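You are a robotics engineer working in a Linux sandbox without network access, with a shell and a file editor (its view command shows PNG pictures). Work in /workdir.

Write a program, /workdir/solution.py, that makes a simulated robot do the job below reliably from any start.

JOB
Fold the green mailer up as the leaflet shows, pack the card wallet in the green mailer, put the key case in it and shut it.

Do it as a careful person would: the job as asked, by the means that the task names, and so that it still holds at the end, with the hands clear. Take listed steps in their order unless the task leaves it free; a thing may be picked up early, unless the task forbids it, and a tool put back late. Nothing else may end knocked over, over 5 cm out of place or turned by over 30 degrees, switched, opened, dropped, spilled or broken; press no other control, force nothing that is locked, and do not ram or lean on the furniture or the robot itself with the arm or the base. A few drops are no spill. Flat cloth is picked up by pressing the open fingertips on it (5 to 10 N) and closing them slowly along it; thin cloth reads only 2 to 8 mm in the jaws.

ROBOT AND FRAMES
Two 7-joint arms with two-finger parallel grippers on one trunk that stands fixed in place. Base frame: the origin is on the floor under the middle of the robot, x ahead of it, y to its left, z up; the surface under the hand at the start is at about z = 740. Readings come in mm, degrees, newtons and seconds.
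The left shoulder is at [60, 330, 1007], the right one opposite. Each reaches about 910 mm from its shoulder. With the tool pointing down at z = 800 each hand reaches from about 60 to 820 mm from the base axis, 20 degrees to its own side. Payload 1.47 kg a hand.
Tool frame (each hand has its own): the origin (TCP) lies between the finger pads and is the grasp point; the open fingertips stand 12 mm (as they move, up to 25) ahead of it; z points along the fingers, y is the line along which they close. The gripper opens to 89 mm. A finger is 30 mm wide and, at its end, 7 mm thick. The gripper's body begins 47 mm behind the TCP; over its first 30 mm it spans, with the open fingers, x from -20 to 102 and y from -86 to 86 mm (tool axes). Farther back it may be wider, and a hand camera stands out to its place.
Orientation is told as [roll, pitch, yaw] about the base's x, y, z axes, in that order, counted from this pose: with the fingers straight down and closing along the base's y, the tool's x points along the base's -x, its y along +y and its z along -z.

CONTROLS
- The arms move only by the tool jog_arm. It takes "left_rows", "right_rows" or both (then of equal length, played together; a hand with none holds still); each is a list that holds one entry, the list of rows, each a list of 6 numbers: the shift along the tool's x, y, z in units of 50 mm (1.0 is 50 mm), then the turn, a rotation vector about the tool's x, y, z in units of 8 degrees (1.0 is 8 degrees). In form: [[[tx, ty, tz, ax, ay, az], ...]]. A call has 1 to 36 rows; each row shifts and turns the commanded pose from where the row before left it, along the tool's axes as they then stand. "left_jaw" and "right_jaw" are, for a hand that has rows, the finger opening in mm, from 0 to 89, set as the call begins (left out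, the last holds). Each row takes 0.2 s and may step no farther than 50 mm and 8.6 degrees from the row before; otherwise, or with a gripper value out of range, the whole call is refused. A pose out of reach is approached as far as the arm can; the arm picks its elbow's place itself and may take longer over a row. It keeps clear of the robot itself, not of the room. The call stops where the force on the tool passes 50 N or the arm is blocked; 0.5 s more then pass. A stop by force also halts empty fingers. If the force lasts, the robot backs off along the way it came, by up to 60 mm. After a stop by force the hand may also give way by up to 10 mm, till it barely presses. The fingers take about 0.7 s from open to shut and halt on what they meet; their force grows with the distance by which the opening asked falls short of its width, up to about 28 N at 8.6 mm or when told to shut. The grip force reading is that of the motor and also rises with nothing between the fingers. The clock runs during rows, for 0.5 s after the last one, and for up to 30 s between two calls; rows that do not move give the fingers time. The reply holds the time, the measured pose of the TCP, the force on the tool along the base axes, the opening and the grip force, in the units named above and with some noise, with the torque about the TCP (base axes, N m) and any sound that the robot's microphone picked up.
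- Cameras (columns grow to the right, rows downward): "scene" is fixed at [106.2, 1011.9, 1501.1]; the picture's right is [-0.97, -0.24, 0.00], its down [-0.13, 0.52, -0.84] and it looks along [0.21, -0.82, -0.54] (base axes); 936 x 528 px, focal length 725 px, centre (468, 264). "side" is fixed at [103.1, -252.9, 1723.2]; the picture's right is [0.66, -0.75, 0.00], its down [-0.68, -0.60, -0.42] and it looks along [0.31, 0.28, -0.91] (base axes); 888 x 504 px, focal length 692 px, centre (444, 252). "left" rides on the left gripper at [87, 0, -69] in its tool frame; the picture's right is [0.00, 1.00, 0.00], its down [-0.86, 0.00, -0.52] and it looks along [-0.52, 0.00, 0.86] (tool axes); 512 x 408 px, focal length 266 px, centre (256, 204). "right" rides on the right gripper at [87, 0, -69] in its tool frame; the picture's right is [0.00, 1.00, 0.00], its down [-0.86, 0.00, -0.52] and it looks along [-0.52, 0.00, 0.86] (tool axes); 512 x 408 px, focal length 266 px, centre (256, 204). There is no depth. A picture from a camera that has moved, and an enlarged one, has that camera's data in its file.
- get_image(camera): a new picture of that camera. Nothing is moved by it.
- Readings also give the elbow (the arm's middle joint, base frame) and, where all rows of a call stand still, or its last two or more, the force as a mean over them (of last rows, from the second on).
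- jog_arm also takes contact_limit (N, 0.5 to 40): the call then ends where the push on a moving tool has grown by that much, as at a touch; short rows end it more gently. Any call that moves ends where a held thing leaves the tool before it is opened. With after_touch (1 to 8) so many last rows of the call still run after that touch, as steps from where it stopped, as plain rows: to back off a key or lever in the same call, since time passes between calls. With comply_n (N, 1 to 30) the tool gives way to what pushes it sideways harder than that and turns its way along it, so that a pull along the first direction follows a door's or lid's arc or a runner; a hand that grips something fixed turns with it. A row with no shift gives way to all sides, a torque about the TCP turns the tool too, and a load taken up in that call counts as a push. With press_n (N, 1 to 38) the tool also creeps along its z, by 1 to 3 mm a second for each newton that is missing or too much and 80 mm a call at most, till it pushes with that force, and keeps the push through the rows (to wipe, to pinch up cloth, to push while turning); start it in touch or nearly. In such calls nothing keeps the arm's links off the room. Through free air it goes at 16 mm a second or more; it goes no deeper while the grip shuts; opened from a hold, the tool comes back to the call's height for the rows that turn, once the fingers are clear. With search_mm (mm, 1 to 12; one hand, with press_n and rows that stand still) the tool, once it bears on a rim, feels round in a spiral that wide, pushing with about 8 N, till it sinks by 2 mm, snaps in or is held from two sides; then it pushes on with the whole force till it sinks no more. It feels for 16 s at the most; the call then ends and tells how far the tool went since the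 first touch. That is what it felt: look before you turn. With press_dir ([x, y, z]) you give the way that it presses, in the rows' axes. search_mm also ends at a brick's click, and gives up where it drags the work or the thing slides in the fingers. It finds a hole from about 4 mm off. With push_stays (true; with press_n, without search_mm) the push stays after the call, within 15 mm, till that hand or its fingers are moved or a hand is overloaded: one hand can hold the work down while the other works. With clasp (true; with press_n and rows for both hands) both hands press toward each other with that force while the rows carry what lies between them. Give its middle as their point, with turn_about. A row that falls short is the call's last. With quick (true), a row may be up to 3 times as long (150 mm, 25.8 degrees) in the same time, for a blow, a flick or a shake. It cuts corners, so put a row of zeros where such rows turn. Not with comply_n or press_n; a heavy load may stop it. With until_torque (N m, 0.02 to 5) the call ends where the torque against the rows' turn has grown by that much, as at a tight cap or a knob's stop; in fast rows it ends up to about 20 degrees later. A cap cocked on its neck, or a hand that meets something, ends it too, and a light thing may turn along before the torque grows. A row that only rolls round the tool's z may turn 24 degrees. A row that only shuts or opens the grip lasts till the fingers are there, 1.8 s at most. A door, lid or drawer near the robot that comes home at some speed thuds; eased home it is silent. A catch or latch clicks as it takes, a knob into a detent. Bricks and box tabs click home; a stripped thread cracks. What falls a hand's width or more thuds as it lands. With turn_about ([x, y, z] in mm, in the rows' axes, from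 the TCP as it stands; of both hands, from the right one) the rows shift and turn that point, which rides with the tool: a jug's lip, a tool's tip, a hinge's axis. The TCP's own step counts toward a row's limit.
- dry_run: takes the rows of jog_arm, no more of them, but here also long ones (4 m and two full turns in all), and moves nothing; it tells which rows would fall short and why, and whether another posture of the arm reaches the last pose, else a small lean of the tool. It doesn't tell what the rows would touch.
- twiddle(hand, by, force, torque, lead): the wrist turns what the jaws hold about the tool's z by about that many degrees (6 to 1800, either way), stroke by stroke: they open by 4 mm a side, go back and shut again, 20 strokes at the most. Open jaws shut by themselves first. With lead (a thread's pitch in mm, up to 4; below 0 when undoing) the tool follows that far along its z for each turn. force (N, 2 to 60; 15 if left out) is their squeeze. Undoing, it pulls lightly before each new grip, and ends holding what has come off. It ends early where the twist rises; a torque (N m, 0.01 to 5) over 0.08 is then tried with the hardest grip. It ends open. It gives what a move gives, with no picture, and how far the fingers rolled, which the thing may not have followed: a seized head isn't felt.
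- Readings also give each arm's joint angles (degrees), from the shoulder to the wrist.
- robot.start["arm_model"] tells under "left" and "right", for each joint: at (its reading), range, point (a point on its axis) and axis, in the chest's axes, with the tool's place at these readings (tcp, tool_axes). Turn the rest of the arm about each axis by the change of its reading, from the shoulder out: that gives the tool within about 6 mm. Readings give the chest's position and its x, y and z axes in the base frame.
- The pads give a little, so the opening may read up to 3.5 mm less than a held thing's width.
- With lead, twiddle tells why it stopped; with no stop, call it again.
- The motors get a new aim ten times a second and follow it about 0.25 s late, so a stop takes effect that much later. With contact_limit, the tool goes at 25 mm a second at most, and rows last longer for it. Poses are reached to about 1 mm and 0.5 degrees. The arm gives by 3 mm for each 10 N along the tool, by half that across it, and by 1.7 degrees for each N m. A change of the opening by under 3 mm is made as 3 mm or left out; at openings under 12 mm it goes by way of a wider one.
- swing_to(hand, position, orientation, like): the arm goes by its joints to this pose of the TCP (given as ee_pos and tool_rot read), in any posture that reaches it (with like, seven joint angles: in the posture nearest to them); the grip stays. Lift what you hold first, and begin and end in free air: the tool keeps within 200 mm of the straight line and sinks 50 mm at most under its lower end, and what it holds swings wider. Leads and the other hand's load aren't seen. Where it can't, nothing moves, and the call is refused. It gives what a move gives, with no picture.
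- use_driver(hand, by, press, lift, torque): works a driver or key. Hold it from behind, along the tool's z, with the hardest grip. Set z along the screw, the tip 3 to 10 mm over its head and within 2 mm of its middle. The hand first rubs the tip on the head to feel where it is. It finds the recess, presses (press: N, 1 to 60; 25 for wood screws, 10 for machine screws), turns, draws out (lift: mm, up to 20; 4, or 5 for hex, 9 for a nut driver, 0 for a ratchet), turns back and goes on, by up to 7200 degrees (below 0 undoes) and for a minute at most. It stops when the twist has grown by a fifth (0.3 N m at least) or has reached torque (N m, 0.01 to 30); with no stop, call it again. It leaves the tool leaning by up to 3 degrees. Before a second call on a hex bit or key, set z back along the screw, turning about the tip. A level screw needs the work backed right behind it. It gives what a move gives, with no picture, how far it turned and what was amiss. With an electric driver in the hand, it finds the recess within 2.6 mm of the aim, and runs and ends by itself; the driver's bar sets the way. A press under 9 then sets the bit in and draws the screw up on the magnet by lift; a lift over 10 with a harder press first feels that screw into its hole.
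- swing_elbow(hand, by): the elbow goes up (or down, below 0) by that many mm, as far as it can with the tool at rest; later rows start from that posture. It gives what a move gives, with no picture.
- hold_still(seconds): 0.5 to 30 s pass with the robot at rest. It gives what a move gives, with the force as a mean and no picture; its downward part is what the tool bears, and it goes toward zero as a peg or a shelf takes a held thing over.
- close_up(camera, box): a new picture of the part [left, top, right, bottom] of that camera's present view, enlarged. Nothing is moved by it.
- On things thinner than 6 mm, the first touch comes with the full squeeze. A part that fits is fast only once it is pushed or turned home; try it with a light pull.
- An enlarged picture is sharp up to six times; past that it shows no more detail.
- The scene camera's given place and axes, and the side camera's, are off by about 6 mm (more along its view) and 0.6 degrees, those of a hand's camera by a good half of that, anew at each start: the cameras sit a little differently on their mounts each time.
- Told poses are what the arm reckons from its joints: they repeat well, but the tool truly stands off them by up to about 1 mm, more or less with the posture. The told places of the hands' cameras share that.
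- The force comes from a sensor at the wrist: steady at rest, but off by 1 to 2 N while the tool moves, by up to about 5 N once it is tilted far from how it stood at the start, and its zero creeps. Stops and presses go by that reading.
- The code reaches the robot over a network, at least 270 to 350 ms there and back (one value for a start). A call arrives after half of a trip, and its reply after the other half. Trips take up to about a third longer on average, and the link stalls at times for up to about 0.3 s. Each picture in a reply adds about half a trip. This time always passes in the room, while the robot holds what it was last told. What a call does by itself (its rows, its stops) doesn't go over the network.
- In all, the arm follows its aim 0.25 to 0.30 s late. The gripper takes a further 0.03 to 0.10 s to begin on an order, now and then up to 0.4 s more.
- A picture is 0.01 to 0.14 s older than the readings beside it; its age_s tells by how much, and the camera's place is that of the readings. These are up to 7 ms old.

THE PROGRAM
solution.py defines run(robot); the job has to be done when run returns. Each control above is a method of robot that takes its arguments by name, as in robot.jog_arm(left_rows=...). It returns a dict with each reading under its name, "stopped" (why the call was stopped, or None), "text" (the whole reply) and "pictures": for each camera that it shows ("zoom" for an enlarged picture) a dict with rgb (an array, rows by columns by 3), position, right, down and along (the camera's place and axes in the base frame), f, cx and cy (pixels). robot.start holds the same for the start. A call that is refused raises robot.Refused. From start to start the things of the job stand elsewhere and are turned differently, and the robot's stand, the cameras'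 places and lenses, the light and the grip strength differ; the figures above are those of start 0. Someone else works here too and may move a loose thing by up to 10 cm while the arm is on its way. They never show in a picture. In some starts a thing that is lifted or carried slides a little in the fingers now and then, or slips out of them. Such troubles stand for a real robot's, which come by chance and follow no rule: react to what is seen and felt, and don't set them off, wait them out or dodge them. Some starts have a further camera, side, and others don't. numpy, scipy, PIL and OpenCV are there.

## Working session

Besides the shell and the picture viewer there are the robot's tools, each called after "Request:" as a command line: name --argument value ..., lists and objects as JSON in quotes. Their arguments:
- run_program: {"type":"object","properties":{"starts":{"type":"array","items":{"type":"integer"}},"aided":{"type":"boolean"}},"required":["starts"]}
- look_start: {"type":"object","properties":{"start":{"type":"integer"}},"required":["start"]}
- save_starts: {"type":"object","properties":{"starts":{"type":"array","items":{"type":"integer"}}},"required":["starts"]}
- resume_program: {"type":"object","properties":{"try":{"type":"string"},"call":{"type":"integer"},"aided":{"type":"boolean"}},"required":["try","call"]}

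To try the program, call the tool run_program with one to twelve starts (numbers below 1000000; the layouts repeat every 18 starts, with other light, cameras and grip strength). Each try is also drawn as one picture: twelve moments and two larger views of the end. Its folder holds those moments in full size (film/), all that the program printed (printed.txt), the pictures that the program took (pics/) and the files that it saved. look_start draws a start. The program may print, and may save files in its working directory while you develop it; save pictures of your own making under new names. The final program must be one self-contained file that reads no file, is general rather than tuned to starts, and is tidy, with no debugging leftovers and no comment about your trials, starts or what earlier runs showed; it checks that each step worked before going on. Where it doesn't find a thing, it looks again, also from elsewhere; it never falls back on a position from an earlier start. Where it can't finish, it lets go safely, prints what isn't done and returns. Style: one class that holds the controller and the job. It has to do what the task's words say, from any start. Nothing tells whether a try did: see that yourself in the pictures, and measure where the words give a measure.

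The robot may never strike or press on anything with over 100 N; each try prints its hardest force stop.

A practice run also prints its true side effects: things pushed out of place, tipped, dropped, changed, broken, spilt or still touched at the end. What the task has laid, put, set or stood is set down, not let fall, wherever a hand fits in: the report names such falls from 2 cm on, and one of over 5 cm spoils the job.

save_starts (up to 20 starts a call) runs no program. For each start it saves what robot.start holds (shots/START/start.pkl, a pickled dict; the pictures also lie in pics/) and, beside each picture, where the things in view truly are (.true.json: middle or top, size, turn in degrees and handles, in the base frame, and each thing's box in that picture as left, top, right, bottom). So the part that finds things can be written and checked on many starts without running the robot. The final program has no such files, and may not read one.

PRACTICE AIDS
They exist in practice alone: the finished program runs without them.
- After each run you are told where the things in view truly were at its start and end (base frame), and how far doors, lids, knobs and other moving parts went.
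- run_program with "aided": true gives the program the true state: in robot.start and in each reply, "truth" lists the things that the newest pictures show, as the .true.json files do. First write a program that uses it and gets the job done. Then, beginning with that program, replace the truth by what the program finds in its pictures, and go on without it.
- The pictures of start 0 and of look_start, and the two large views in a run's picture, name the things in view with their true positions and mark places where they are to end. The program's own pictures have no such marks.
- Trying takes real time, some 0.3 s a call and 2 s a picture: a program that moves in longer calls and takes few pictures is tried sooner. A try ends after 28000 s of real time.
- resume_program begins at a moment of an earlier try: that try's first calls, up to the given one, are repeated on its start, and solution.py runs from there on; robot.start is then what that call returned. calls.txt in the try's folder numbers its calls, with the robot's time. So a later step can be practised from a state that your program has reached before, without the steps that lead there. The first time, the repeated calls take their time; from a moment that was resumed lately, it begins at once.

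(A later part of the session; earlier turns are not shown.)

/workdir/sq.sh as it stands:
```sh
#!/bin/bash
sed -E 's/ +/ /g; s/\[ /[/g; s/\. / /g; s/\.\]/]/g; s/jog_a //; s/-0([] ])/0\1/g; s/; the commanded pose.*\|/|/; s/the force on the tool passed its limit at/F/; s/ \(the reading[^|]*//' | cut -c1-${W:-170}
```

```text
truly, at the end (base frame, mm): green mailer middle [452.0, 37.0, 741.0], turned -95.0 degrees; card wallet middle [457.0, 35.0, 751.0], turned -6.0 degrees; green mailer inside top [456.0, 37.0, 743.0], turned -95.0 degrees; key case middle [450.0, 37.0, 767.0], turned -5.0 degrees; green mailer right wall top middle [445.0, -50.0, 799.0], turned to 91.4 degrees (shut 90.0, open 0.0); green mailer left wall top middle [460.0, 125.0, 800.0], turned to 87.5 degrees (shut 90.0, open 0.0); green mailer right lid wing middle [447.0, -42.0, 776.0], turned to 89.9 degrees (shut 90.0, open 0.0); green mailer left lid wing middle [459.0, 116.0, 776.0], turned to 91.3 degrees (shut 90.0, open 0.0); green mailer right outer wall middle [445.0, -54.0, 771.0], turned to 89.5 degrees (shut 90.0, open 0.0); green mailer left outer wall middle [460.0, 128.0, 771.0], turned to 89.5 degrees (shut 90.0, open 0.0); green mailer left inner wall middle [459.0, 121.0, 771.0], turned to 91.8 degrees (shut 90.0, open 0.0); green mailer right inner wall middle [446.0, -46.0, 771.0], turned to 87.9 degrees (shut 90.0, open 0.0); green mailer right back ear middle [475.0, -53.0, 769.0], turned to 89.5 degrees (shut 90.0, open 0.0); green mailer left front ear middle [429.0, 127.0, 769.0], turned to 89.5 degrees (shut 90.0, open 0.0); green mailer left back ear middle [489.0, 122.0, 769.0], turned to 89.5 degrees (shut 90.0, open 0.0); green mailer right front ear middle [415.0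, -48.0, 769.0], turned to 89.5 degrees (shut 90.0, open 0.0)
truly, parts that move: green mailer left inner wall turns from 90 (shut) to 0 (open) degrees: 0 at the start, 0 to 109.6 on the way, 91.8 at the end; green mailer left wall top turns from 90 (shut) to 0 (open) degrees: 0 at the start, -0.3 to 96.4 on the way, 87.5 at the end; green mailer left outer wall turns from 90 (shut) to 0 (open) degrees: -0 at the start, -0 to 90.4 on the way, 89.5 at the end; green mailer left front ear turns from 90 (shut) to 0 (open) degrees: -0 at the start, -27.9 to 152.1 on the way, 89.5 at the end; green mailer left back ear turns from 90 (shut) to 0 (open) degrees: 0 at the start, -48.8 to 151.2 on the way, 89.5 at the end; green mailer right back ear turns from 90 (shut) to 0 (open) degrees: 0 at the start, -48.8 to 146.6 on the way, 89.5 at the end; green mailer right lid wing turns from 90 (shut) to 0 (open) degrees: 0 at the start, -13 to 151.2 on the way, 89.9 at the end; green mailer right wall top turns from 90 (shut) to 0 (open) degrees: 0 at the start, 0 to 99.3 on the way, 91.4 at the end
done: the mailer is folded, packed and shut

start 41: the program ran to its end; ended at 1433 s after 502 calls; force stops 0; side effects: none; picture: runs/061_start41/film.png
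truly, at the start (base frame, mm): green mailer middle [435.0, 107.0, 741.0], turned -69.0 degrees; card wallet middle [519.0, 353.0, 748.0], turned -97.0 degrees; green mailer inside top [439.0, 108.0, 743.0], turned -69.0 degrees; key case middle [485.0, -150.0, 748.0], turned -65.0 degrees; leather jaw cover middle [515.0, 425.0, 751.0], turned -102.0 degrees; green mailer left back ear middle [472.0, 240.0, 741.0], turned to 0.0 degrees (shut 90.0, open 0.0); pin knob middle [430.0, 428.0, 749.0], turned 90.0 degrees; green mailer left lid wing middle [553.0, 260.0, 741.0], turned to 0.0 degrees (shut 90.0, open 0.0); thread reel middle [610.0, 415.0, 764.0], turned -90.0 degrees; green mailer left inner wall middle [369.0, 279.0, 741.0], turned to 0.0 degrees (shut 90.0, open 0.0); green mailer left wall top middle [381.0, 249.0, 741.0], turned to 0.0 degrees (shut 90.0, open 0.0); green mailer left outer wall middle [392.0, 219.0, 741.0], turned to -0.0 degrees (shut 90.0, open 0.0); leather jaw cover middle [515.0, 490.0, 751.0], turned -82.0 degrees; green mailer right inner wall middle [500.0, -65.0, 741.0], turned to 0.0 degrees (shut 90.0, open 0.0); green mailer right wall top middle [489.0, -35.0, 741.0], turned to 0.0 degrees (shut 90.0, open 0.0); pin knob middle [430.0, 490.0, 749.0], turned 90.0 degrees
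truly, at the end (base frame, mm): green mailer middle [460.0, 59.0, 741.0], turned -86.0 degrees; card wallet middle [457.0, 62.0, 751.0], turned -177.0 degrees; green mailer inside top [464.0, 59.0, 743.0], turned -86.0 degrees; key case middle [463.0, 61.0, 767.0], turned 4.0 degrees; green mailer right wall top middle [466.0, -28.0, 800.0], turned to 84.7 degrees (shut 90.0, open 0.0); green mailer left wall top middle [454.0, 147.0, 799.0], turned to 92.3 degrees (shut 90.0, open 0.0); green mailer right lid wing middle [466.0, -20.0, 776.0], turned to 90.7 degrees (shut 90.0, open 0.0); green mailer left lid wing middle [455.0, 139.0, 776.0], turned to 89.6 degrees (shut 90.0, open 0.0); green mailer right outer wall middle [466.0, -32.0, 771.0], turned to 89.5 degrees (shut 90.0, open 0.0); green mailer right inner wall middle [466.0, -25.0, 772.0], turned to 94.6 degrees (shut 90.0, open 0.0); green mailer left outer wall middle [454.0, 150.0, 771.0], turned to 89.5 degrees (shut 90.0, open 0.0); green mailer left inner wall middle [455.0, 143.0, 771.0], turned to 87.0 degrees (shut 90.0, open 0.0); green mailer left back ear middle [484.0, 149.0, 769.0], turned to 89.5 degrees (shut 90.0, open 0.0); green mailer right front ear middle [435.0, -30.0, 769.0], turned to 89.5 degrees (shut 90.0, open 0.0); green mailer right back ear middle [495.0, -26.0, 769.0], turned to 89.5 degrees (shut 90.0, open 0.0); green mailer lid middle [460.0, 59.0, 797.0], turned to 91.2 degrees (shut 90.0, open 0.0)
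truly, parts that move: green mailer left back ear turns from 90 (shut) to 0 (open) degrees: 0 at the start, -29.3 to 149.1 on the way, 89.5 at the end; green mailer left lid wing turns from 90 (shut) to 0 (open) degrees: 0 at the start, -23.1 to 151.3 on the way, 89.6 at the end; green mailer left inner wall turns from 90 (shut) to 0 (open) degrees: 0 at the start, 0 to 108.2 on the way, 87 at the end; green mailer left wall top turns from 90 (shut) to 0 (open) degrees: 0 at the start, 0 to 99.6 on the way, 92.3 at the end; green mailer left outer wall turns from 90 (shut) to 0 (open) degrees: -0 at the start, -0 to 90.4 on the way, 89.5 at the end; green mailer right inner wall turns from 90 (shut) to 0 (open) degrees: 0 at the start, 0 to 108.5 on the way, 94.6 at the end; green mailer right wall top turns from 90 (shut) to 0 (open) degrees: 0 at the start, -0.3 to 89.1 on the way, 84.7 at the end; green mailer right front ear turns from 90 (shut) to 0 (open) degrees: -0 at the start, -27.8 to 151.7 on the way, 89.5 at the end
while trying to pack the key case: stopped in row 6 (right hand): the held thing left the tool; the commanded pose is now the measured one
done: the mailer is folded, packed and shut

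start 44: the program ran to its end; ended at 1039 s after 402 calls; force stops 0; side effects: card wallet was let fall 4 cm into its place; picture: runs/061_start44/film.png
truly, at the start (base frame, mm): green mailer middle [338.0, -3.0, 741.0], turned -102.0 degrees; card wallet middle [589.0, 237.0, 748.0], turned 137.0 degrees; green mailer inside top [342.0, -4.0, 743.0], turned -102.0 degrees; key case middle [339.0, -270.0, 748.0], turned -30.0 degrees; thread reel middle [560.0, 365.0, 764.0], turned -90.0 degrees; green mailer right back ear middle [395.0, -129.0, 741.0], turned to 0.0 degrees (shut 90.0, open 0.0); green mailer right lid wing middle [478.0, -136.0, 741.0], turned to 0.0 degrees (shut 90.0, open 0.0); leather jaw cover middle [465.0, 375.0, 751.0], turned -102.0 degrees; green mailer left inner wall middle [376.0, 177.0, 741.0], turned to 0.0 degrees (shut 90.0, open 0.0); green mailer right wall top middle [306.0, -152.0, 741.0], turned to 0.0 degrees (shut 90.0, open 0.0); green mailer right inner wall middle [299.0, -183.0, 741.0], turned to 0.0 degrees (shut 90.0, open 0.0); green mailer right outer wall middle [313.0, -121.0, 741.0], turned to -0.0 degrees (shut 90.0, open 0.0); green mailer left back ear middle [441.0, 88.0, 741.0], turned to 0.0 degrees (shut 90.0, open 0.0); green mailer left wall top middle [370.0, 146.0, 741.0], turned to 0.0 degrees (shut 90.0, open 0.0); green mailer left lid wing middle [520.0, 61.0, 741.0], turned to 0.0 degrees (shut 90.0, open 0.0); thread reel middle [560.0, 440.0, 764.0], turned -90.0 degrees
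truly, at the end (base frame, mm): green mailer middle [438.0, -6.0, 741.0], turned -91.0 degrees; card wallet middle [437.0, 54.0, 784.0], turned 179.0 degrees; green mailer inside top [442.0, -6.0, 743.0], turned -91.0 degrees; key case middle [339.0, -270.0, 748.0], turned -30.0 degrees; green mailer right lid wing middle [523.0, -108.0, 843.0], turned to -1.4 degrees (shut 90.0, open 0.0); green mailer left lid wing middle [526.0, 93.0, 842.0], turned to -3.9 degrees (shut 90.0, open 0.0); green mailer tuck flap middle [568.0, -8.0, 906.0], turned to 1.0 degrees (shut 90.0, open 0.0); green mailer left wall top middle [440.0, 81.0, 800.0], turned to 82.5 degrees (shut 90.0, open 0.0); green mailer right wall top middle [437.0, -94.0, 800.0], turned to 87.5 degrees (shut 90.0, open 0.0); green mailer lid middle [523.0, -8.0, 842.0], turned to -34.3 degrees (shut 90.0, open 0.0); green mailer left outer wall middle [440.0, 85.0, 771.0], turned to 89.5 degrees (shut 90.0, open 0.0); green mailer left inner wall middle [440.0, 77.0, 772.0], turned to 96.7 degrees (shut 90.0, open 0.0); green mailer right outer wall middle [437.0, -97.0, 771.0], turned to 89.5 degrees (shut 90.0, open 0.0); green mailer right inner wall middle [437.0, -91.0, 771.0], turned to 92.4 degrees (shut 90.0, open 0.0); green mailer left back ear middle [470.0, 81.0, 769.0], turned to 89.5 degrees (shut 90.0, open 0.0); green mailer right back ear middle [468.0, -94.0, 769.0], turned to 89.5 degrees (shut 90.0, open 0.0)
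truly, parts that move: green mailer right back ear turns from 90 (shut) to 0 (open) degrees: 0 at the start, -32.8 to 148.9 on the way, 89.5 at the end; green mailer right lid wing turns from 90 (shut) to 0 (open) degrees: 0 at the start, -1.7 to 13.3 on the way, -1.4 at the end; green mailer left inner wall turns from 90 (shut) to 0 (open) degrees: 0 at the start, 0 to 109.1 on the way, 96.7 at the end; green mailer right wall top turns from 90 (shut) to 0 (open) degrees: 0 at the start, 0 to 99.1 on the way, 87.5 at the end; green mailer right inner wall turns from 90 (shut) to 0 (open) degrees: 0 at the start, 0 to 109.6 on the way, 92.4 at the end; green mailer right outer wall turns from 90 (shut) to 0 (open) degrees: -0 at the start, -0 to 90.5 on the way, 89.5 at the end; green mailer left back ear turns from 90 (shut) to 0 (open) degrees: 0 at the start, -32.8 to 153 on the way, 89.5 at the end; green mailer left wall top turns from 90 (shut) to 0 (open) degrees: 0 at the start, -0.4 to 86.2 on the way, 82.5 at the end
while trying to pack the card wallet: stopped in row 18 (left hand): the held thing left the tool; the commanded pose is now the measured one
while trying to pack the card wallet: stopped in row 12 (left hand): the held thing left the tool; the commanded pose is now the measured one
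while trying to pack the card wallet: the card wallet was not found
while trying to pack the card wallet: the card wallet was not found
could not pack the card wallet; not done: packing the card wallet and the key case, shutting the mailer

start 45: the program ran to its end; ended at 1374 s after 476 calls; force stops 0; side effects: none; picture: runs/061_start45/film.png
truly, at the start (base frame, mm): green mailer middle [379.0, -17.0, 741.0], turned -82.0 degrees; card wallet middle [428.0, 242.0, 748.0], turned -52.0 degrees; green mailer inside top [383.0, -16.0, 743.0], turned -82.0 degrees; key case middle [421.0, -318.0, 748.0], turned 10.0 degrees; thread reel middle [560.0, 315.0, 764.0], turned -90.0 degrees; green mailer left lid wing middle [529.0, 105.0, 741.0], turned to 0.0 degrees (shut 90.0, open 0.0); thread reel middle [560.0, 390.0, 764.0], turned -90.0 degrees; leather jaw cover middle [465.0, 325.0, 751.0], turned -102.0 degrees; green mailer right inner wall middle [404.0, -199.0, 741.0], turned to 0.0 degrees (shut 90.0, open 0.0); green mailer right wall top middle [399.0, -168.0, 741.0], turned to 0.0 degrees (shut 90.0, open 0.0); green mailer tuck flap middle [619.0, 16.0, 741.0], turned to -0.0 degrees (shut 90.0, open 0.0); green mailer left back ear middle [445.0, 104.0, 741.0], turned to 0.0 degrees (shut 90.0, open 0.0); green mailer right outer wall middle [395.0, -136.0, 741.0], turned to -0.0 degrees (shut 90.0, open 0.0); green mailer lid middle [542.0, 5.0, 741.0], turned to -0.0 degrees (shut 90.0, open 0.0); green mailer right front ear middle [313.0, -138.0, 741.0], turned to -0.0 degrees (shut 90.0, open 0.0); leather jaw cover middle [465.0, 390.0, 751.0], turned -82.0 degrees
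truly, at the end (base frame, mm): green mailer middle [459.0, -59.0, 741.0], turned -91.0 degrees; card wallet middle [460.0, -53.0, 751.0], turned 179.0 degrees; green mailer inside top [463.0, -59.0, 743.0], turned -91.0 degrees; key case middle [460.0, -61.0, 767.0], turned 179.0 degrees; green mailer left wall top middle [461.0, 29.0, 800.0], turned to 85.8 degrees (shut 90.0, open 0.0); green mailer right wall top middle [458.0, -146.0, 799.0], turned to 92.0 degrees (shut 90.0, open 0.0); green mailer left lid wing middle [461.0, 21.0, 776.0], turned to 89.0 degrees (shut 90.0, open 0.0); green mailer right lid wing middle [458.0, -138.0, 776.0], turned to 91.1 degrees (shut 90.0, open 0.0); green mailer right outer wall middle [458.0, -150.0, 771.0], turned to 89.5 degrees (shut 90.0, open 0.0); green mailer left outer wall middle [461.0, 33.0, 771.0], turned to 89.5 degrees (shut 90.0, open 0.0); green mailer left inner wall middle [461.0, 25.0, 772.0], turned to 93.4 degrees (shut 90.0, open 0.0); green mailer right inner wall middle [458.0, -142.0, 771.0], turned to 87.3 degrees (shut 90.0, open 0.0); green mailer right back ear middle [487.0, -147.0, 769.0], turned to 89.5 degrees (shut 90.0, open 0.0); green mailer left back ear middle [490.0, 29.0, 769.0], turned to 89.5 degrees (shut 90.0, open 0.0); green mailer left front ear middle [430.0, 30.0, 769.0], turned to 89.5 degrees (shut 90.0, open 0.0); green mailer right front ear middle [427.0, -146.0, 769.0], turned to 89.5 degrees (shut 90.0, open 0.0)
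truly, parts that move: green mailer left lid wing turns from 90 (shut) to 0 (open) degrees: 0 at the start, -25.2 to 149 on the way, 89 at the end; green mailer right inner wall turns from 90 (shut) to 0 (open) degrees: 0 at the start, 0 to 109.9 on the way, 87.3 at the end; green mailer right wall top turns from 90 (shut) to 0 (open) degrees: 0 at the start, -0.3 to 99.4 on the way, 92 at the end; green mailer tuck flap turns from 90 (shut) to 0 (open) degrees: -0 at the start, -0 to 116 on the way, 88.3 at the end; green mailer left back ear turns from 90 (shut) to 0 (open) degrees: 0 at the start, -33.3 to 146.4 on the way, 89.5 at the end; green mailer right outer wall turns from 90 (shut) to 0 (open) degrees: -0 at the start, -0 to 90.4 on the way, 89.5 at the end; green mailer lid turns from 90 (shut) to 0 (open) degrees: -0 at the start, -59.5 to 91.2 on the way, 91.2 at the end; green mailer right front ear turns from 90 (shut) to 0 (open) degrees: -0 at the start, -27.9 to 153.1 on the way, 89.5 at the end
done: the mailer is folded, packed and shut

start 46: the program ran to its end; ended at 1352 s after 480 calls; force stops 0; side effects: none; picture: runs/061_start46/film.png
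truly, at the start (base frame, mm): green mailer middle [362.0, -4.0, 741.0], turned -69.0 degrees; card wallet middle [374.0, 323.0, 748.0], turned -90.0 degrees; green mailer inside top [365.0, -2.0, 743.0], turned -69.0 degrees; key case middle [427.0, -245.0, 748.0], turned 87.0 degrees; green mailer left lid wing middle [480.0, 149.0, 741.0], turned to 0.0 degrees (shut 90.0, open 0.0); green mailer right inner wall middle [427.0, -176.0, 741.0], turned to 0.0 degrees (shut 90.0, open 0.0); green mailer right wall top middle [416.0, -146.0, 741.0], turned to 0.0 degrees (shut 90.0, open 0.0); green mailer right outer wall middle [404.0, -116.0, 741.0], turned to -0.0 degrees (shut 90.0, open 0.0); green mailer left back ear middle [398.0, 129.0, 741.0], turned to 0.0 degrees (shut 90.0, open 0.0); green mailer right back ear middle [477.0, -78.0, 741.0], turned to 0.0 degrees (shut 90.0, open 0.0); green mailer right front ear middle [325.0, -136.0, 741.0], turned to -0.0 degrees (shut 90.0, open 0.0); thread reel middle [510.0, 415.0, 764.0], turned -90.0 degrees; green mailer lid middle [515.0, 55.0, 741.0], turned to -0.0 degrees (shut 90.0, open 0.0); green mailer tuck flap middle [588.0, 83.0, 741.0], turned to -0.0 degrees (shut 90.0, open 0.0); green mailer left wall top middle [307.0, 139.0, 741.0], turned to 0.0 degrees (shut 90.0, open 0.0); green mailer left inner wall middle [296.0, 168.0, 741.0], turned to 0.0 degrees (shut 90.0, open 0.0)
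truly, at the end (base frame, mm): green mailer middle [456.0, 20.0, 741.0], turned -96.0 degrees; card wallet middle [457.0, 23.0, 751.0], turned 173.0 degrees; green mailer inside top [460.0, 20.0, 743.0], turned -96.0 degrees; key case middle [456.0, 23.0, 767.0], turned -6.0 degrees; green mailer left wall top middle [465.0, 108.0, 800.0], turned to 83.9 degrees (shut 90.0, open 0.0); green mailer right wall top middle [447.0, -67.0, 799.0], turned to 91.7 degrees (shut 90.0, open 0.0); green mailer right lid wing middle [448.0, -59.0, 776.0], turned to 90.9 degrees (shut 90.0, open 0.0); green mailer left lid wing middle [464.0, 99.0, 776.0], turned to 91.0 degrees (shut 90.0, open 0.0); green mailer right outer wall middle [446.0, -70.0, 771.0], turned to 89.5 degrees (shut 90.0, open 0.0); green mailer left outer wall middle [465.0, 111.0, 771.0], turned to 89.5 degrees (shut 90.0, open 0.0); green mailer left inner wall middle [464.0, 104.0, 772.0], turned to 95.4 degrees (shut 90.0, open 0.0); green mailer right inner wall middle [447.0, -63.0, 771.0], turned to 87.6 degrees (shut 90.0, open 0.0); green mailer right back ear middle [476.0, -70.0, 769.0], turned to 89.5 degrees (shut 90.0, open 0.0); green mailer left front ear middle [434.0, 111.0, 769.0], turned to 89.5 degrees (shut 90.0, open 0.0); green mailer left back ear middle [494.0, 104.0, 769.0], turned to 89.5 degrees (shut 90.0, open 0.0); green mailer lid middle [456.0, 20.0, 797.0], turned to 91.2 degrees (shut 90.0, open 0.0)
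truly, parts that move: green mailer left lid wing turns from 90 (shut) to 0 (open) degrees: 0 at the start, -24 to 153 on the way, 91 at the end; green mailer right inner wall turns from 90 (shut) to 0 (open) degrees: 0 at the start, 0 to 109.7 on the way, 87.6 at the end; green mailer right wall top turns from 90 (shut) to 0 (open) degrees: 0 at the start, -0.3 to 99.2 on the way, 91.7 at the end; green mailer right outer wall turns from 90 (shut) to 0 (open) degrees: -0 at the start, -0 to 90.5 on the way, 89.5 at the end; green mailer left back ear turns from 90 (shut) to 0 (open) degrees: 0 at the start, -27.9 to 148.9 on the way, 89.5 at the end; green mailer right back ear turns from 90 (shut) to 0 (open) degrees: 0 at the start, -27.9 to 150.3 on the way, 89.5 at the end; green mailer right front ear turns from 90 (shut) to 0 (open) degrees: -0 at the start, -27.9 to 152.8 on the way, 89.5 at the end; green mailer lid turns from 90 (shut) to 0 (open) degrees: -0 at the start, -58.8 to 91.2 on the way, 91.2 at the end
done: the mailer is folded, packed and shut

start 47: the program ran to its end; ended at 1362 s after 479 calls; force stops 0; side effects: none; picture: runs/061_start47/film.png
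truly, at the start (base frame, mm): green mailer middle [359.0, 15.0, 741.0], turned -87.0 degrees; card wallet middle [308.0, 282.0, 748.0], turned 128.0 degrees; green mailer inside top [363.0, 15.0, 743.0], turned -87.0 degrees; key case middle [400.0, -258.0, 748.0], turned -178.0 degrees; green mailer left back ear middle [436.0, 130.0, 741.0], turned to 0.0 degrees (shut 90.0, open 0.0); green mailer left wall top middle [352.0, 167.0, 741.0], turned to 0.0 degrees (shut 90.0, open 0.0); green mailer left inner wall middle [351.0, 199.0, 741.0], turned to 0.0 degrees (shut 90.0, open 0.0); green mailer left outer wall middle [354.0, 135.0, 741.0], turned to -0.0 degrees (shut 90.0, open 0.0); green mailer left lid wing middle [520.0, 123.0, 741.0], turned to 0.0 degrees (shut 90.0, open 0.0); green mailer right back ear middle [446.0, -92.0, 741.0], turned to 0.0 degrees (shut 90.0, open 0.0); green mailer right wall top middle [366.0, -137.0, 741.0], turned to 0.0 degrees (shut 90.0, open 0.0); green mailer right inner wall middle [367.0, -169.0, 741.0], turned to 0.0 degrees (shut 90.0, open 0.0); green mailer right outer wall middle [365.0, -105.0, 741.0], turned to -0.0 degrees (shut 90.0, open 0.0); green mailer left front ear middle [273.0, 122.0, 741.0], turned to -0.0 degrees (shut 90.0, open 0.0); thread reel middle [510.0, 365.0, 764.0], turned -90.0 degrees; green mailer back wall middle [442.0, 19.0, 741.0], turned to -0.0 degrees (shut 90.0, open 0.0)
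truly, at the end (base frame, mm): green mailer middle [451.0, 4.0, 741.0], turned -96.0 degrees; card wallet middle [452.0, 5.0, 751.0], turned -7.0 degrees; green mailer inside top [455.0, 4.0, 743.0], turned -96.0 degrees; key case middle [448.0, 3.0, 767.0], turned -6.0 degrees; green mailer left wall top middle [460.0, 91.0, 800.0], turned to 86.8 degrees (shut 90.0, open 0.0); green mailer right wall top middle [442.0, -83.0, 800.0], turned to 88.3 degrees (shut 90.0, open 0.0); green mailer left lid wing middle [460.0, 83.0, 776.0], turned to 89.9 degrees (shut 90.0, open 0.0); green mailer right lid wing middle [444.0, -75.0, 776.0], turned to 90.0 degrees (shut 90.0, open 0.0); green mailer left outer wall middle [460.0, 95.0, 771.0], turned to 89.5 degrees (shut 90.0, open 0.0); green mailer right outer wall middle [442.0, -87.0, 771.0], turned to 89.5 degrees (shut 90.0, open 0.0); green mailer left inner wall middle [459.0, 87.0, 771.0], turned to 92.4 degrees (shut 90.0, open 0.0); green mailer right inner wall middle [443.0, -79.0, 771.0], turned to 91.0 degrees (shut 90.0, open 0.0); green mailer right back ear middle [472.0, -86.0, 769.0], turned to 89.5 degrees (shut 90.0, open 0.0); green mailer left front ear middle [429.0, 94.0, 769.0], turned to 89.5 degrees (shut 90.0, open 0.0); green mailer left back ear middle [489.0, 88.0, 769.0], turned to 89.5 degrees (shut 90.0, open 0.0); green mailer lid middle [451.0, 4.0, 797.0], turned to 91.3 degrees (shut 90.0, open 0.0)
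truly, parts that move: green mailer left back ear turns from 90 (shut) to 0 (open) degrees: 0 at the start, -32.1 to 151.4 on the way, 89.5 at the end; green mailer left wall top turns from 90 (shut) to 0 (open) degrees: 0 at the start, 0 to 90.9 on the way, 86.8 at the end; green mailer left inner wall turns from 90 (shut) to 0 (open) degrees: 0 at the start, 0 to 109.9 on the way, 92.4 at the end; green mailer left outer wall turns from 90 (shut) to 0 (open) degrees: -0 at the start, -0 to 90.4 on the way, 89.5 at the end; green mailer left lid wing turns from 90 (shut) to 0 (open) degrees: 0 at the start, -27.1 to 151.8 on the way, 89.9 at the end; green mailer right back ear turns from 90 (shut) to 0 (open) degrees: 0 at the start, -32.1 to 149.2 on the way, 89.5 at the end; green mailer right wall top turns from 90 (shut) to 0 (open) degrees: 0 at the start, -0.4 to 99.1 on the way, 88.3 at the end; green mailer right inner wall turns from 90 (shut) to 0 (open) degrees: 0 at the start, 0 to 109.3 on the way, 91 at the end
done: the mailer is folded, packed and shut

start 50: the program ran to its end; ended at 714 s after 224 calls; force stops 1, the hardest at 57 N; side effects: none; picture: runs/061_start50/film.png
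truly, at the start (base frame, mm): green mailer middle [418.0, -25.0, 741.0], turned -103.0 degrees; card wallet middle [575.0, 175.0, 748.0], turned 4.0 degrees; green mailer inside top [422.0, -26.0, 743.0], turned -103.0 degrees; key case middle [648.0, -266.0, 748.0], turned -94.0 degrees; green mailer left inner wall middle [459.0, 154.0, 741.0], turned to 0.0 degrees (shut 90.0, open 0.0); green mailer left wall top middle [452.0, 123.0, 741.0], turned to 0.0 degrees (shut 90.0, open 0.0); green mailer left outer wall middle [445.0, 92.0, 741.0], turned to -0.0 degrees (shut 90.0, open 0.0); green mailer left front ear middle [363.0, 101.0, 741.0], turned to -0.0 degrees (shut 90.0, open 0.0); green mailer left back ear middle [522.0, 65.0, 741.0], turned to 0.0 degrees (shut 90.0, open 0.0); pin knob middle [430.0, 328.0, 749.0], turned 90.0 degrees; leather jaw cover middle [515.0, 325.0, 751.0], turned -102.0 degrees; green mailer front wall middle [337.0, -7.0, 741.0], turned to 0.0 degrees (shut 90.0, open 0.0); green mailer right lid wing middle [556.0, -160.0, 741.0], turned to 0.0 degrees (shut 90.0, open 0.0); green mailer left lid wing middle [601.0, 36.0, 741.0], turned to 0.0 degrees (shut 90.0, open 0.0); green mailer back wall middle [499.0, -44.0, 741.0], turned to -0.0 degrees (shut 90.0, open 0.0); thread reel middle [610.0, 315.0, 764.0], turned -90.0 degrees
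truly, at the end (base frame, mm): green mailer middle [408.0, -43.0, 742.0], turned -70.0 degrees; card wallet middle [568.0, 200.0, 748.0], turned 2.0 degrees; green mailer inside top [412.0, -41.0, 743.0], turned -70.0 degrees; key case middle [648.0, -266.0, 748.0], turned -94.0 degrees; green mailer right front ear middle [385.0, -169.0, 768.0], turned to -12.5 degrees (shut 90.0, open 0.0); green mailer left front ear middle [345.0, 27.0, 773.0], turned to 91.7 degrees (shut 90.0, open 0.0); green mailer left back ear middle [446.0, 89.0, 751.0], turned to -2.3 degrees (shut 90.0, open 0.0); green mailer left lid wing middle [525.0, 107.0, 760.0], turned to -0.1 degrees (shut 90.0, open 0.0); green mailer right wall top middle [460.0, -186.0, 742.0], turned to -0.0 degrees (shut 90.0, open 0.0); green mailer left wall top middle [356.0, 101.0, 742.0], turned to -0.3 degrees (shut 90.0, open 0.0); green mailer right outer wall middle [449.0, -156.0, 742.0], turned to 0.0 degrees (shut 90.0, open 0.0); green mailer left outer wall middle [367.0, 70.0, 742.0], turned to 0.4 degrees (shut 90.0, open 0.0); green mailer front wall middle [352.0, -63.0, 770.0], turned to 78.7 degrees (shut 90.0, open 0.0); green mailer right inner wall middle [471.0, -216.0, 742.0], turned to -0.0 degrees (shut 90.0, open 0.0); green mailer left inner wall middle [346.0, 131.0, 742.0], turned to 0.2 degrees (shut 90.0, open 0.0); green mailer right back ear middle [521.0, -120.0, 751.0], turned to -2.3 degrees (shut 90.0, open 0.0)
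truly, parts that move: green mailer left inner wall turns from 90 (shut) to 0 (open) degrees: 0 at the start, 0 to 0.4 on the way, 0.2 at the end; green mailer left wall top turns from 90 (shut) to 0 (open) degrees: 0 at the start, -0.4 to 0 on the way, -0.3 at the end; green mailer left outer wall turns from 90 (shut) to 0 (open) degrees: -0 at the start, -0 to 0.6 on the way, 0.4 at the end; green mailer left front ear turns from 90 (shut) to 0 (open) degrees: -0 at the start, -26.7 to 154.5 on the way, 91.7 at the end; green mailer left back ear turns from 90 (shut) to 0 (open) degrees: 0 at the start, -28.2 to 0 on the way, -2.3 at the end; green mailer front wall turns from 90 (shut) to 0 (open) degrees: 0 at the start, 0 to 145.9 on the way, 78.7 at the end; green mailer right lid wing turns from 90 (shut) to 0 (open) degrees: 0 at the start, -0.3 to 13.9 on the way, 1.2 at the end; green mailer left lid wing turns from 90 (shut) to 0 (open) degrees: 0 at the start, -6.2 to 0 on the way, -0.1 at the end
while trying to fold the ears in: stopped in row 16 (right hand): the force on the tool passed its limit at 57 N (the readings are from after the stop); the commanded pose is now the measured one
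could not fold the ears in; not done: the ears, the side walls, packing the card wallet and the key case, shutting the mailer

start 52: the program ran to its end; ended at 1002 s after 339 calls; force stops 0; side effects: none; picture: runs/061_start52/film.png
truly, at the start (base frame, mm): green mailer middle [433.0, 20.0, 741.0], turned -105.0 degrees; card wallet middle [582.0, 304.0, 748.0], turned 17.0 degrees; green mailer inside top [437.0, 19.0, 743.0], turned -105.0 degrees; key case middle [452.0, -232.0, 748.0], turned -95.0 degrees; green mailer right wall top middle [395.0, -128.0, 741.0], turned to 0.0 degrees (shut 90.0, open 0.0); green mailer right inner wall middle [387.0, -158.0, 741.0], turned to 0.0 degrees (shut 90.0, open 0.0); green mailer right back ear middle [484.0, -108.0, 741.0], turned to 0.0 degrees (shut 90.0, open 0.0); green mailer right outer wall middle [403.0, -96.0, 741.0], turned to -0.0 degrees (shut 90.0, open 0.0); green mailer right lid wing middle [568.0, -119.0, 741.0], turned to 0.0 degrees (shut 90.0, open 0.0); green mailer right front ear middle [326.0, -67.0, 741.0], turned to -0.0 degrees (shut 90.0, open 0.0); green mailer left inner wall middle [480.0, 198.0, 741.0], turned to 0.0 degrees (shut 90.0, open 0.0); green mailer left front ear middle [382.0, 148.0, 741.0], turned to -0.0 degrees (shut 90.0, open 0.0); green mailer left wall top middle [472.0, 167.0, 741.0], turned to 0.0 degrees (shut 90.0, open 0.0); green mailer back wall middle [514.0, -1.0, 741.0], turned to -0.0 degrees (shut 90.0, open 0.0); green mailer left outer wall middle [464.0, 136.0, 741.0], turned to -0.0 degrees (shut 90.0, open 0.0); green mailer lid middle [593.0, -22.0, 741.0], turned to -0.0 degrees (shut 90.0, open 0.0)
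truly, at the end (base frame, mm): green mailer middle [443.0, 9.0, 741.0], turned -89.0 degrees; card wallet middle [582.0, 304.0, 748.0], turned 17.0 degrees; green mailer inside top [447.0, 9.0, 743.0], turned -89.0 degrees; key case middle [452.0, -232.0, 748.0], turned -95.0 degrees; green mailer left lid wing middle [536.0, 112.0, 840.0], turned to -1.3 degrees (shut 90.0, open 0.0); green mailer right lid wing middle [540.0, -90.0, 840.0], turned to -1.2 degrees (shut 90.0, open 0.0); green mailer tuck flap middle [587.0, 12.0, 900.0], turned to 1.0 degrees (shut 90.0, open 0.0); green mailer right inner wall middle [445.0, -90.0, 803.0], turned to 67.7 degrees (shut 90.0, open 0.0); green mailer right wall top middle [446.0, -117.0, 790.0], turned to 42.7 degrees (shut 90.0, open 0.0); green mailer lid middle [538.0, 11.0, 839.0], turned to -32.9 degrees (shut 90.0, open 0.0); green mailer right back ear middle [479.0, -78.0, 772.0], turned to 88.6 degrees (shut 90.0, open 0.0); green mailer left back ear middle [475.0, 97.0, 772.0], turned to 89.7 degrees (shut 90.0, open 0.0); green mailer right front ear middle [413.0, -79.0, 770.0], turned to 89.4 degrees (shut 90.0, open 0.0); green mailer right outer wall middle [445.0, -100.0, 764.0], turned to 51.5 degrees (shut 90.0, open 0.0); green mailer left front ear middle [410.0, 96.0, 770.0], turned to 89.8 degrees (shut 90.0, open 0.0); green mailer left wall top middle [440.0, 162.0, 742.0], turned to 0.9 degrees (shut 90.0, open 0.0)
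truly, parts that move: green mailer right wall top turns from 90 (shut) to 0 (open) degrees: 0 at the start, 0 to 77.5 on the way, 42.7 at the end; green mailer right inner wall turns from 90 (shut) to 0 (open) degrees: 0 at the start, 0 to 113.8 on the way, 67.7 at the end; green mailer right back ear turns from 90 (shut) to 0 (open) degrees: 0 at the start, -27.9 to 149.9 on the way, 88.6 at the end; green mailer right outer wall turns from 90 (shut) to 0 (open) degrees: -0 at the start, -0 to 90.1 on the way, 51.5 at the end; green mailer right lid wing turns from 90 (shut) to 0 (open) degrees: 0 at the start, -1.3 to 13.7 on the way, -1.2 at the end; green mailer right front ear turns from 90 (shut) to 0 (open) degrees: -0 at the start, -27.9 to 151.6 on the way, 89.4 at the end; green mailer left inner wall turns from 90 (shut) to 0 (open) degrees: 0 at the start, 0 to 0.6 on the way, 0.5 at the end; green mailer left front ear turns from 90 (shut) to 0 (open) degrees: -0 at the start, -27.9 to 153.6 on the way, 89.8 at the end
could not roll a side wall over and click it home; not done: the side walls, packing the card wallet and the key case, shutting the mailer

start 53: the program ran to its end; ended at 1387 s after 485 calls; force stops 0; side effects: none; picture: runs/061_start53/film.png
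truly, at the start (base frame, mm): green mailer middle [478.0, 4.0, 741.0], turned -53.0 degrees; card wallet middle [590.0, 269.0, 748.0], turned 20.0 degrees; green mailer inside top [481.0, 6.0, 743.0], turned -53.0 degrees; key case middle [545.0, -247.0, 748.0], turned 28.0 degrees; green mailer right front ear middle [480.0, -134.0, 741.0], turned to -0.0 degrees (shut 90.0, open 0.0); green mailer front wall middle [412.0, -46.0, 741.0], turned to 0.0 degrees (shut 90.0, open 0.0); green mailer right outer wall middle [550.0, -92.0, 741.0], turned to -0.0 degrees (shut 90.0, open 0.0); green mailer right wall top middle [570.0, -118.0, 741.0], turned to 0.0 degrees (shut 90.0, open 0.0); green mailer right inner wall middle [589.0, -143.0, 741.0], turned to 0.0 degrees (shut 90.0, open 0.0); green mailer left inner wall middle [367.0, 151.0, 741.0], turned to 0.0 degrees (shut 90.0, open 0.0); green mailer left wall top middle [386.0, 126.0, 741.0], turned to 0.0 degrees (shut 90.0, open 0.0); green mailer left back ear middle [476.0, 142.0, 741.0], turned to 0.0 degrees (shut 90.0, open 0.0); green mailer left outer wall middle [405.0, 100.0, 741.0], turned to -0.0 degrees (shut 90.0, open 0.0); green mailer right back ear middle [610.0, -35.0, 741.0], turned to 0.0 degrees (shut 90.0, open 0.0); green mailer left front ear middle [346.0, 43.0, 741.0], turned to -0.0 degrees (shut 90.0, open 0.0); green mailer left lid wing middle [549.0, 184.0, 741.0], turned to 0.0 degrees (shut 90.0, open 0.0)
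truly, at the end (base frame, mm): green mailer middle [459.0, 1.0, 741.0], turned -92.0 degrees; card wallet middle [458.0, 2.0, 751.0], turned -3.0 degrees; green mailer inside top [463.0, 1.0, 743.0], turned -92.0 degrees; key case middle [461.0, -1.0, 767.0], turned 177.0 degrees; green mailer right wall top middle [455.0, -86.0, 799.0], turned to 92.1 degrees (shut 90.0, open 0.0); green mailer left wall top middle [462.0, 89.0, 800.0], turned to 80.6 degrees (shut 90.0, open 0.0); green mailer right lid wing middle [456.0, -78.0, 776.0], turned to 90.2 degrees (shut 90.0, open 0.0); green mailer left lid wing middle [463.0, 81.0, 776.0], turned to 89.0 degrees (shut 90.0, open 0.0); green mailer right outer wall middle [455.0, -90.0, 771.0], turned to 89.5 degrees (shut 90.0, open 0.0); green mailer right inner wall middle [455.0, -82.0, 771.0], turned to 87.2 degrees (shut 90.0, open 0.0); green mailer left outer wall middle [462.0, 92.0, 771.0], turned to 89.6 degrees (shut 90.0, open 0.0); green mailer left inner wall middle [462.0, 85.0, 772.0], turned to 98.6 degrees (shut 90.0, open 0.0); green mailer right back ear middle [485.0, -87.0, 769.0], turned to 89.5 degrees (shut 90.0, open 0.0); green mailer right front ear middle [424.0, -85.0, 769.0], turned to 89.5 degrees (shut 90.0, open 0.0); green mailer left front ear middle [432.0, 90.0, 769.0], turned to 89.5 degrees (shut 90.0, open 0.0); green mailer left back ear middle [492.0, 88.0, 769.0], turned to 89.5 degrees (shut 90.0, open 0.0)
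truly, parts that move: green mailer right front ear turns from 90 (shut) to 0 (open) degrees: -0 at the start, -27.9 to 153.5 on the way, 89.5 at the end; green mailer front wall turns from 90 (shut) to 0 (open) degrees: 0 at the start, 0 to 146.9 on the way, 89.2 at the end; green mailer right outer wall turns from 90 (shut) to 0 (open) degrees: -0 at the start, -0 to 90.5 on the way, 89.5 at the end; green mailer right wall top turns from 90 (shut) to 0 (open) degrees: 0 at the start, -0.3 to 99.4 on the way, 92.1 at the end; green mailer right inner wall turns from 90 (shut) to 0 (open) degrees: 0 at the start, 0 to 101.6 on the way, 87.2 at the end; green mailer left inner wall turns from 90 (shut) to 0 (open) degrees: 0 at the start, 0 to 109.9 on the way, 98.6 at the end; green mailer left wall top turns from 90 (shut) to 0 (open) degrees: 0 at the start, 0 to 88 on the way, 80.6 at the end; green mailer left back ear turns from 90 (shut) to 0 (open) degrees: 0 at the start, -27.9 to 149.3 on the way, 89.5 at the end
done: the mailer is folded, packed and shut
```

```bash
cd /workdir; for s in 37 44 41; do echo "=== $s"; awk '/## +stroke/{on=1} /## +stand_lid/{on=0} on' runs/061_start$s/log.txt | grep -vE "get_i|close|hold_|swing|^==|posture| None None" | W=170 ./sq.sh | sed -E 's/ box\[.*//' | head -48; done
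```

```text
=== 37
## stroke ([1], [90, -90], (90, -90))
301 t858 l[161.3 184.8 82.3]F[0 0 0]w78 |
 spot card wallet left [585.5 104.1 748 ] (array([1.5, -0.9, 0 ]), np.float32(1.0))
303 t860 l[164.9 181.2 52.4]F[0 0 0]w78 |
304 t862 l[164.2 181.8 12.4]F[0 0 0]w78 |
305 t864 l[164 181.6 7.6]F[0 0 2]w53 |
 MOVED card wallet [-167 21 82] to [417 126 830] -177.0
306 t869 l[-0.7 214.8 89.7]F[0 0 0]w53 |
 MOVED card wallet [3 -165 -51] to [421 -39 779] -178.0
308 t873 l[0 35.6 87.8]F[0 0 0]w44 STOP stopped in row 13 (left hand): the held thing left the tool|
PRINT while trying to pack the card wallet: stopped in row 13 (left hand): the held thing left the tool; the commanded pose is now the measured one
309 t875 l[5.3 159.9 276.9]F[0 0 0]w44 |
 MOVED thread reel [0 75 0] to [510 340 764] -90.0
 MOVED leather jaw cover [0 65 0] to [415 340 751] -82.0
 MOVED thread reel [0 -75 0] to [510 265 764] -90.0
 MOVED thread reel [0 75 0] to [510 340 764] -90.0
 MOVED leather jaw cover [0 -65 0] to [415 275 751] -102.0
 MOVED leather jaw cover [0 65 0] to [415 340 751] -82.0
 MOVED leather jaw cover [0 -65 0] to [415 275 751] -102.0
 MOVED thread reel [0 -75 0] to [510 265 764] -90.0
 MOVED leather jaw cover [0 65 0] to [415 340 751] -82.0
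 MOVED pin knob [0 62 0] to [330 340 749] 90.0
 MOVED thread reel [0 75 0] to [510 340 764] -90.0
 MOVED leather jaw cover [0 -65 0] to [415 275 751] -102.0
 MOVED pin knob [0 -62 0] to [330 278 749] 90.0
 MOVED thread reel [0 -75 0] to [510 265 764] -90.0
 MOVED leather jaw cover [0 65 0] to [415 340 751] -82.0
 MOVED pin knob [0 62 0] to [330 340 749] 90.0
 MOVED thread reel [0 75 0] to [510 340 764] -90.0
 MOVED leather jaw cover [0 -65 0] to [415 275 751] -102.0
 MOVED pin knob [0 -62 0] to [330 278 749] 90.0
 MOVED thread reel [0 -75 0] to [510 265 764] -90.0
 MOVED leather jaw cover [0 65 0] to [415 340 751] -82.0
 MOVED pin knob [0 62 0] to [330 340 749] 90.0
 MOVED thread reel [0 75 0] to [510 340 764] -90.0
 MOVED leather jaw cover [0 -65 0] to [415 275 751] -102.0
 MOVED pin knob [0 -62 0] to [330 278 749] 90.0
 MOVED thread reel [0 -75 0] to [510 265 764] -90.0
 MOVED leather jaw cover [0 65 0] to [415 340 751] -82.0
 MOVED pin knob [0 62 0] to [330 340 749] 90.0
 MOVED thread reel [0 75 0] to [510 340 764] -90.0
 MOVED leather jaw cover [0 -65 0] to [415 275 751] -102.0
 MOVED pin knob [0 -62 0] to [330 278 749] 90.0
 MOVED thread reel [0 -75 0] to [510 265 764] -90.0
 MOVED leather jaw cover [0 65 0] to [415 340 751] -82.0
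 MOVED pin knob [0 62 0] to [330 340 749] 90.0
 MOVED thread reel [0 75 0] to [510 340 764] -90.0
PRINT while trying to pack the card wallet: the card wallet was not found
=== 44
## stroke ([1], [90, -90], (90, -90))
 MOVED thread reel [0 -75 0] to [560 365 764] -90.0
 MOVED thread reel [0 75 0] to [560 440 764] -90.0
 MOVED leather jaw cover [0 65 0] to [465 440 751] -82.0
332 t921 l[145.7 246.4 82.6]F[1 0 0]w78 |
 MOVED thread reel [0 -75 0] to [560 365 764] -90.0
 MOVED leather jaw cover [0 -65 0] to [465 375 751] -102.0
 MOVED thread reel [0 75 0] to [560 440 764] -90.0
 MOVED leather jaw cover [0 65 0] to [465 440 751] -82.0
 spot card wallet left [591.2 238.2 748 ] (array([2.2, 1.2, 0 ]), np.float32(0.7))
 MOVED thread reel [0 -75 0] to [560 365 764] -90.0
 MOVED leather jaw cover [0 -65 0] to [465 375 751] -102.0
 MOVED thread reel [0 75 0] to [560 440 764] -90.0
 MOVED leather jaw cover [0 65 0] to [465 440 751] -82.0
334 t923 l[148.6 247.1 52.1]F[1 0 1]w78 |
 MOVED thread reel [0 -75 0] to [560 365 764] -90.0
 MOVED leather jaw cover [0 -65 0] to [465 375 751] -102.0
 MOVED thread reel [0 75 0] to [560 440 764] -90.0
 MOVED leather jaw cover [0 65 0] to [465 440 751] -82.0
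335 t925 l[148.6 247.6 12.8]F[0 0 0]w78 |
 MOVED thread reel [0 -75 0] to [560 365 764] -90.0
 MOVED leather jaw cover [0 -65 0] to [465 375 751] -102.0
 MOVED thread reel [0 75 0] to [560 440 764] -90.0
 MOVED leather jaw cover [0 65 0] to [465 440 751] -82.0
336 t927 l[148.2 247.3 7.6]F[0 0 2]w53 |
 MOVED card wallet [-54 -11 0] to [536 226 748] -150.0
 MOVED thread reel [0 -75 0] to [560 365 764] -90.0
 MOVED leather jaw cover [0 -65 0] to [465 375 751] -102.0
 MOVED thread reel [0 75 0] to [560 440 764] -90.0
337 t932 l[87.2 233.8 88.6]F[1 0 0]w44 STOP stopped in row 18 (left hand): the held thing left the tool|
PRINT while trying to pack the card wallet: stopped in row 18 (left hand): the held thing left the tool; the commanded pose is now the measured one
 MOVED thread reel [0 -75 0] to [560 365 764] -90.0
338 t934 l[86.9 234.3 276.2]F[1 0 0]w44 |
 spot card wallet left [534.1 226.1 751 ] (array([-1.9, 0.1, 3 ]), np.float32(-0.0))
 spot card wallet left [535.2 226.4 748 ] (array([-0.8, 0.4, 0 ]), np.float32(-0.3))
## stroke ([1], [90, -90], (90, -90))
 SWIVEL 346 left [-7 1 20 103 -1 75 132] -> [15 1 -3 103 0 75 132] pred [-7 1 20 103 -1 75 132]
 MOVED thread reel [0 75 0] to [560 440 764] -90.0
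 MOVED leather jaw cover [0 65 0] to [465 440 751] -82.0
347 t952 l[93.2 235.1 82.5]F[1 0 0]w78 |
 MOVED thread reel [0 -75 0] to [560 365 764] -90.0
 MOVED leather jaw cover [0 -65 0] to [465 375 751] -102.0
 MOVED thread reel [0 75 0] to [560 440 764] -90.0
 MOVED leather jaw cover [0 65 0] to [465 440 751] -82.0
 spot card wallet left [537.1 223.4 748 ] (array([1.1, -2.6, 0 ]), np.float32(0.3))
 MOVED thread reel [0 -75 0] to [560 365 764] -90.0
 MOVED leather jaw cover [0 -65 0] to [465 375 751] -102.0
 MOVED thread reel [0 75 0] to [560 440 764] -90.0
=== 41
## stroke ([1], [90, -90], (90, -90))
 MOVED leather jaw cover [0 -65 0] to [515 425 751] -102.0
 MOVED leather jaw cover [0 65 0] to [515 490 751] -82.0
 MOVED thread reel [0 75 0] to [610 490 764] -90.0
 MOVED pin knob [0 62 0] to [430 490 749] 90.0
345 t1010 l[85.8 288.6 82.9]F[-1 0 -1]w78 |
 MOVED leather jaw cover [0 -65 0] to [515 425 751] -102.0
 MOVED thread reel [0 -75 0] to [610 415 764] -90.0
 MOVED pin knob [0 -62 0] to [430 428 749] 90.0
 MOVED leather jaw cover [0 65 0] to [515 490 751] -82.0
 MOVED thread reel [0 75 0] to [610 490 764] -90.0
 MOVED pin knob [0 62 0] to [430 490 749] 90.0
 spot card wallet left [520.6 353 748 ] (array([1.6, 0 , 0 ]), np.float32(0.3))
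 MOVED leather jaw cover [0 -65 0] to [515 425 751] -102.0
 MOVED thread reel [0 -75 0] to [610 415 764] -90.0
 MOVED pin knob [0 -62 0] to [430 428 749] 90.0
 MOVED leather jaw cover [0 65 0] to [515 490 751] -82.0
 MOVED thread reel [0 75 0] to [610 490 764] -90.0
 MOVED pin knob [0 62 0] to [430 490 749] 90.0
347 t1012 l[90.1 288 52.8]F[-1 0 -1]w78 |
 MOVED leather jaw cover [0 -65 0] to [515 425 751] -102.0
 MOVED thread reel [0 -75 0] to [610 415 764] -90.0
 MOVED pin knob [0 -62 0] to [430 428 749] 90.0
 MOVED leather jaw cover [0 65 0] to [515 490 751] -82.0
 MOVED thread reel [0 75 0] to [610 490 764] -90.0
 MOVED pin knob [0 62 0] to [430 490 749] 90.0
348 t1014 l[89.9 287.8 12.6]F[-1 0 -1]w78 |
 MOVED leather jaw cover [0 -65 0] to [515 425 751] -102.0
 MOVED thread reel [0 -75 0] to [610 415 764] -90.0
 MOVED pin knob [0 -62 0] to [430 428 749] 90.0
 MOVED leather jaw cover [0 65 0] to [515 490 751] -82.0
 MOVED thread reel [0 75 0] to [610 490 764] -90.0
 MOVED pin knob [0 62 0] to [430 490 749] 90.0
349 t1016 l[90 287.7 7.8]F[-1 0 1]w52 |
 MOVED card wallet [-65 -59 82] to [454 295 830] 120.0
 MOVED pin knob [0 -62 0] to [430 428 749] 90.0
 MOVED leather jaw cover [0 -65 0] to [515 425 751] -102.0
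 MOVED thread reel [0 -75 0] to [610 415 764] -90.0
 MOVED pin knob [0 62 0] to [430 490 749] 90.0
 MOVED leather jaw cover [0 65 0] to [515 490 751] -82.0
350 t1024 l[18.7 232.4 89.3]F[-1 0 -1]w52 |
 MOVED card wallet [-20 -16 0] to [434 279 830] -177.0
 MOVED pin knob [0 -62 0] to [430 428 749] 90.0
 MOVED leather jaw cover [0 -65 0] to [515 425 751] -102.0
 MOVED pin knob [0 62 0] to [430 490 749] 90.0
351 t1027 l[-1.2 216.3 89.1]F[-1 0 -2]w52 |
 MOVED pin knob [0 -62 0] to [430 428 749] 90.0
 MOVED pin knob [0 62 0] to [430 490 749] 90.0
```

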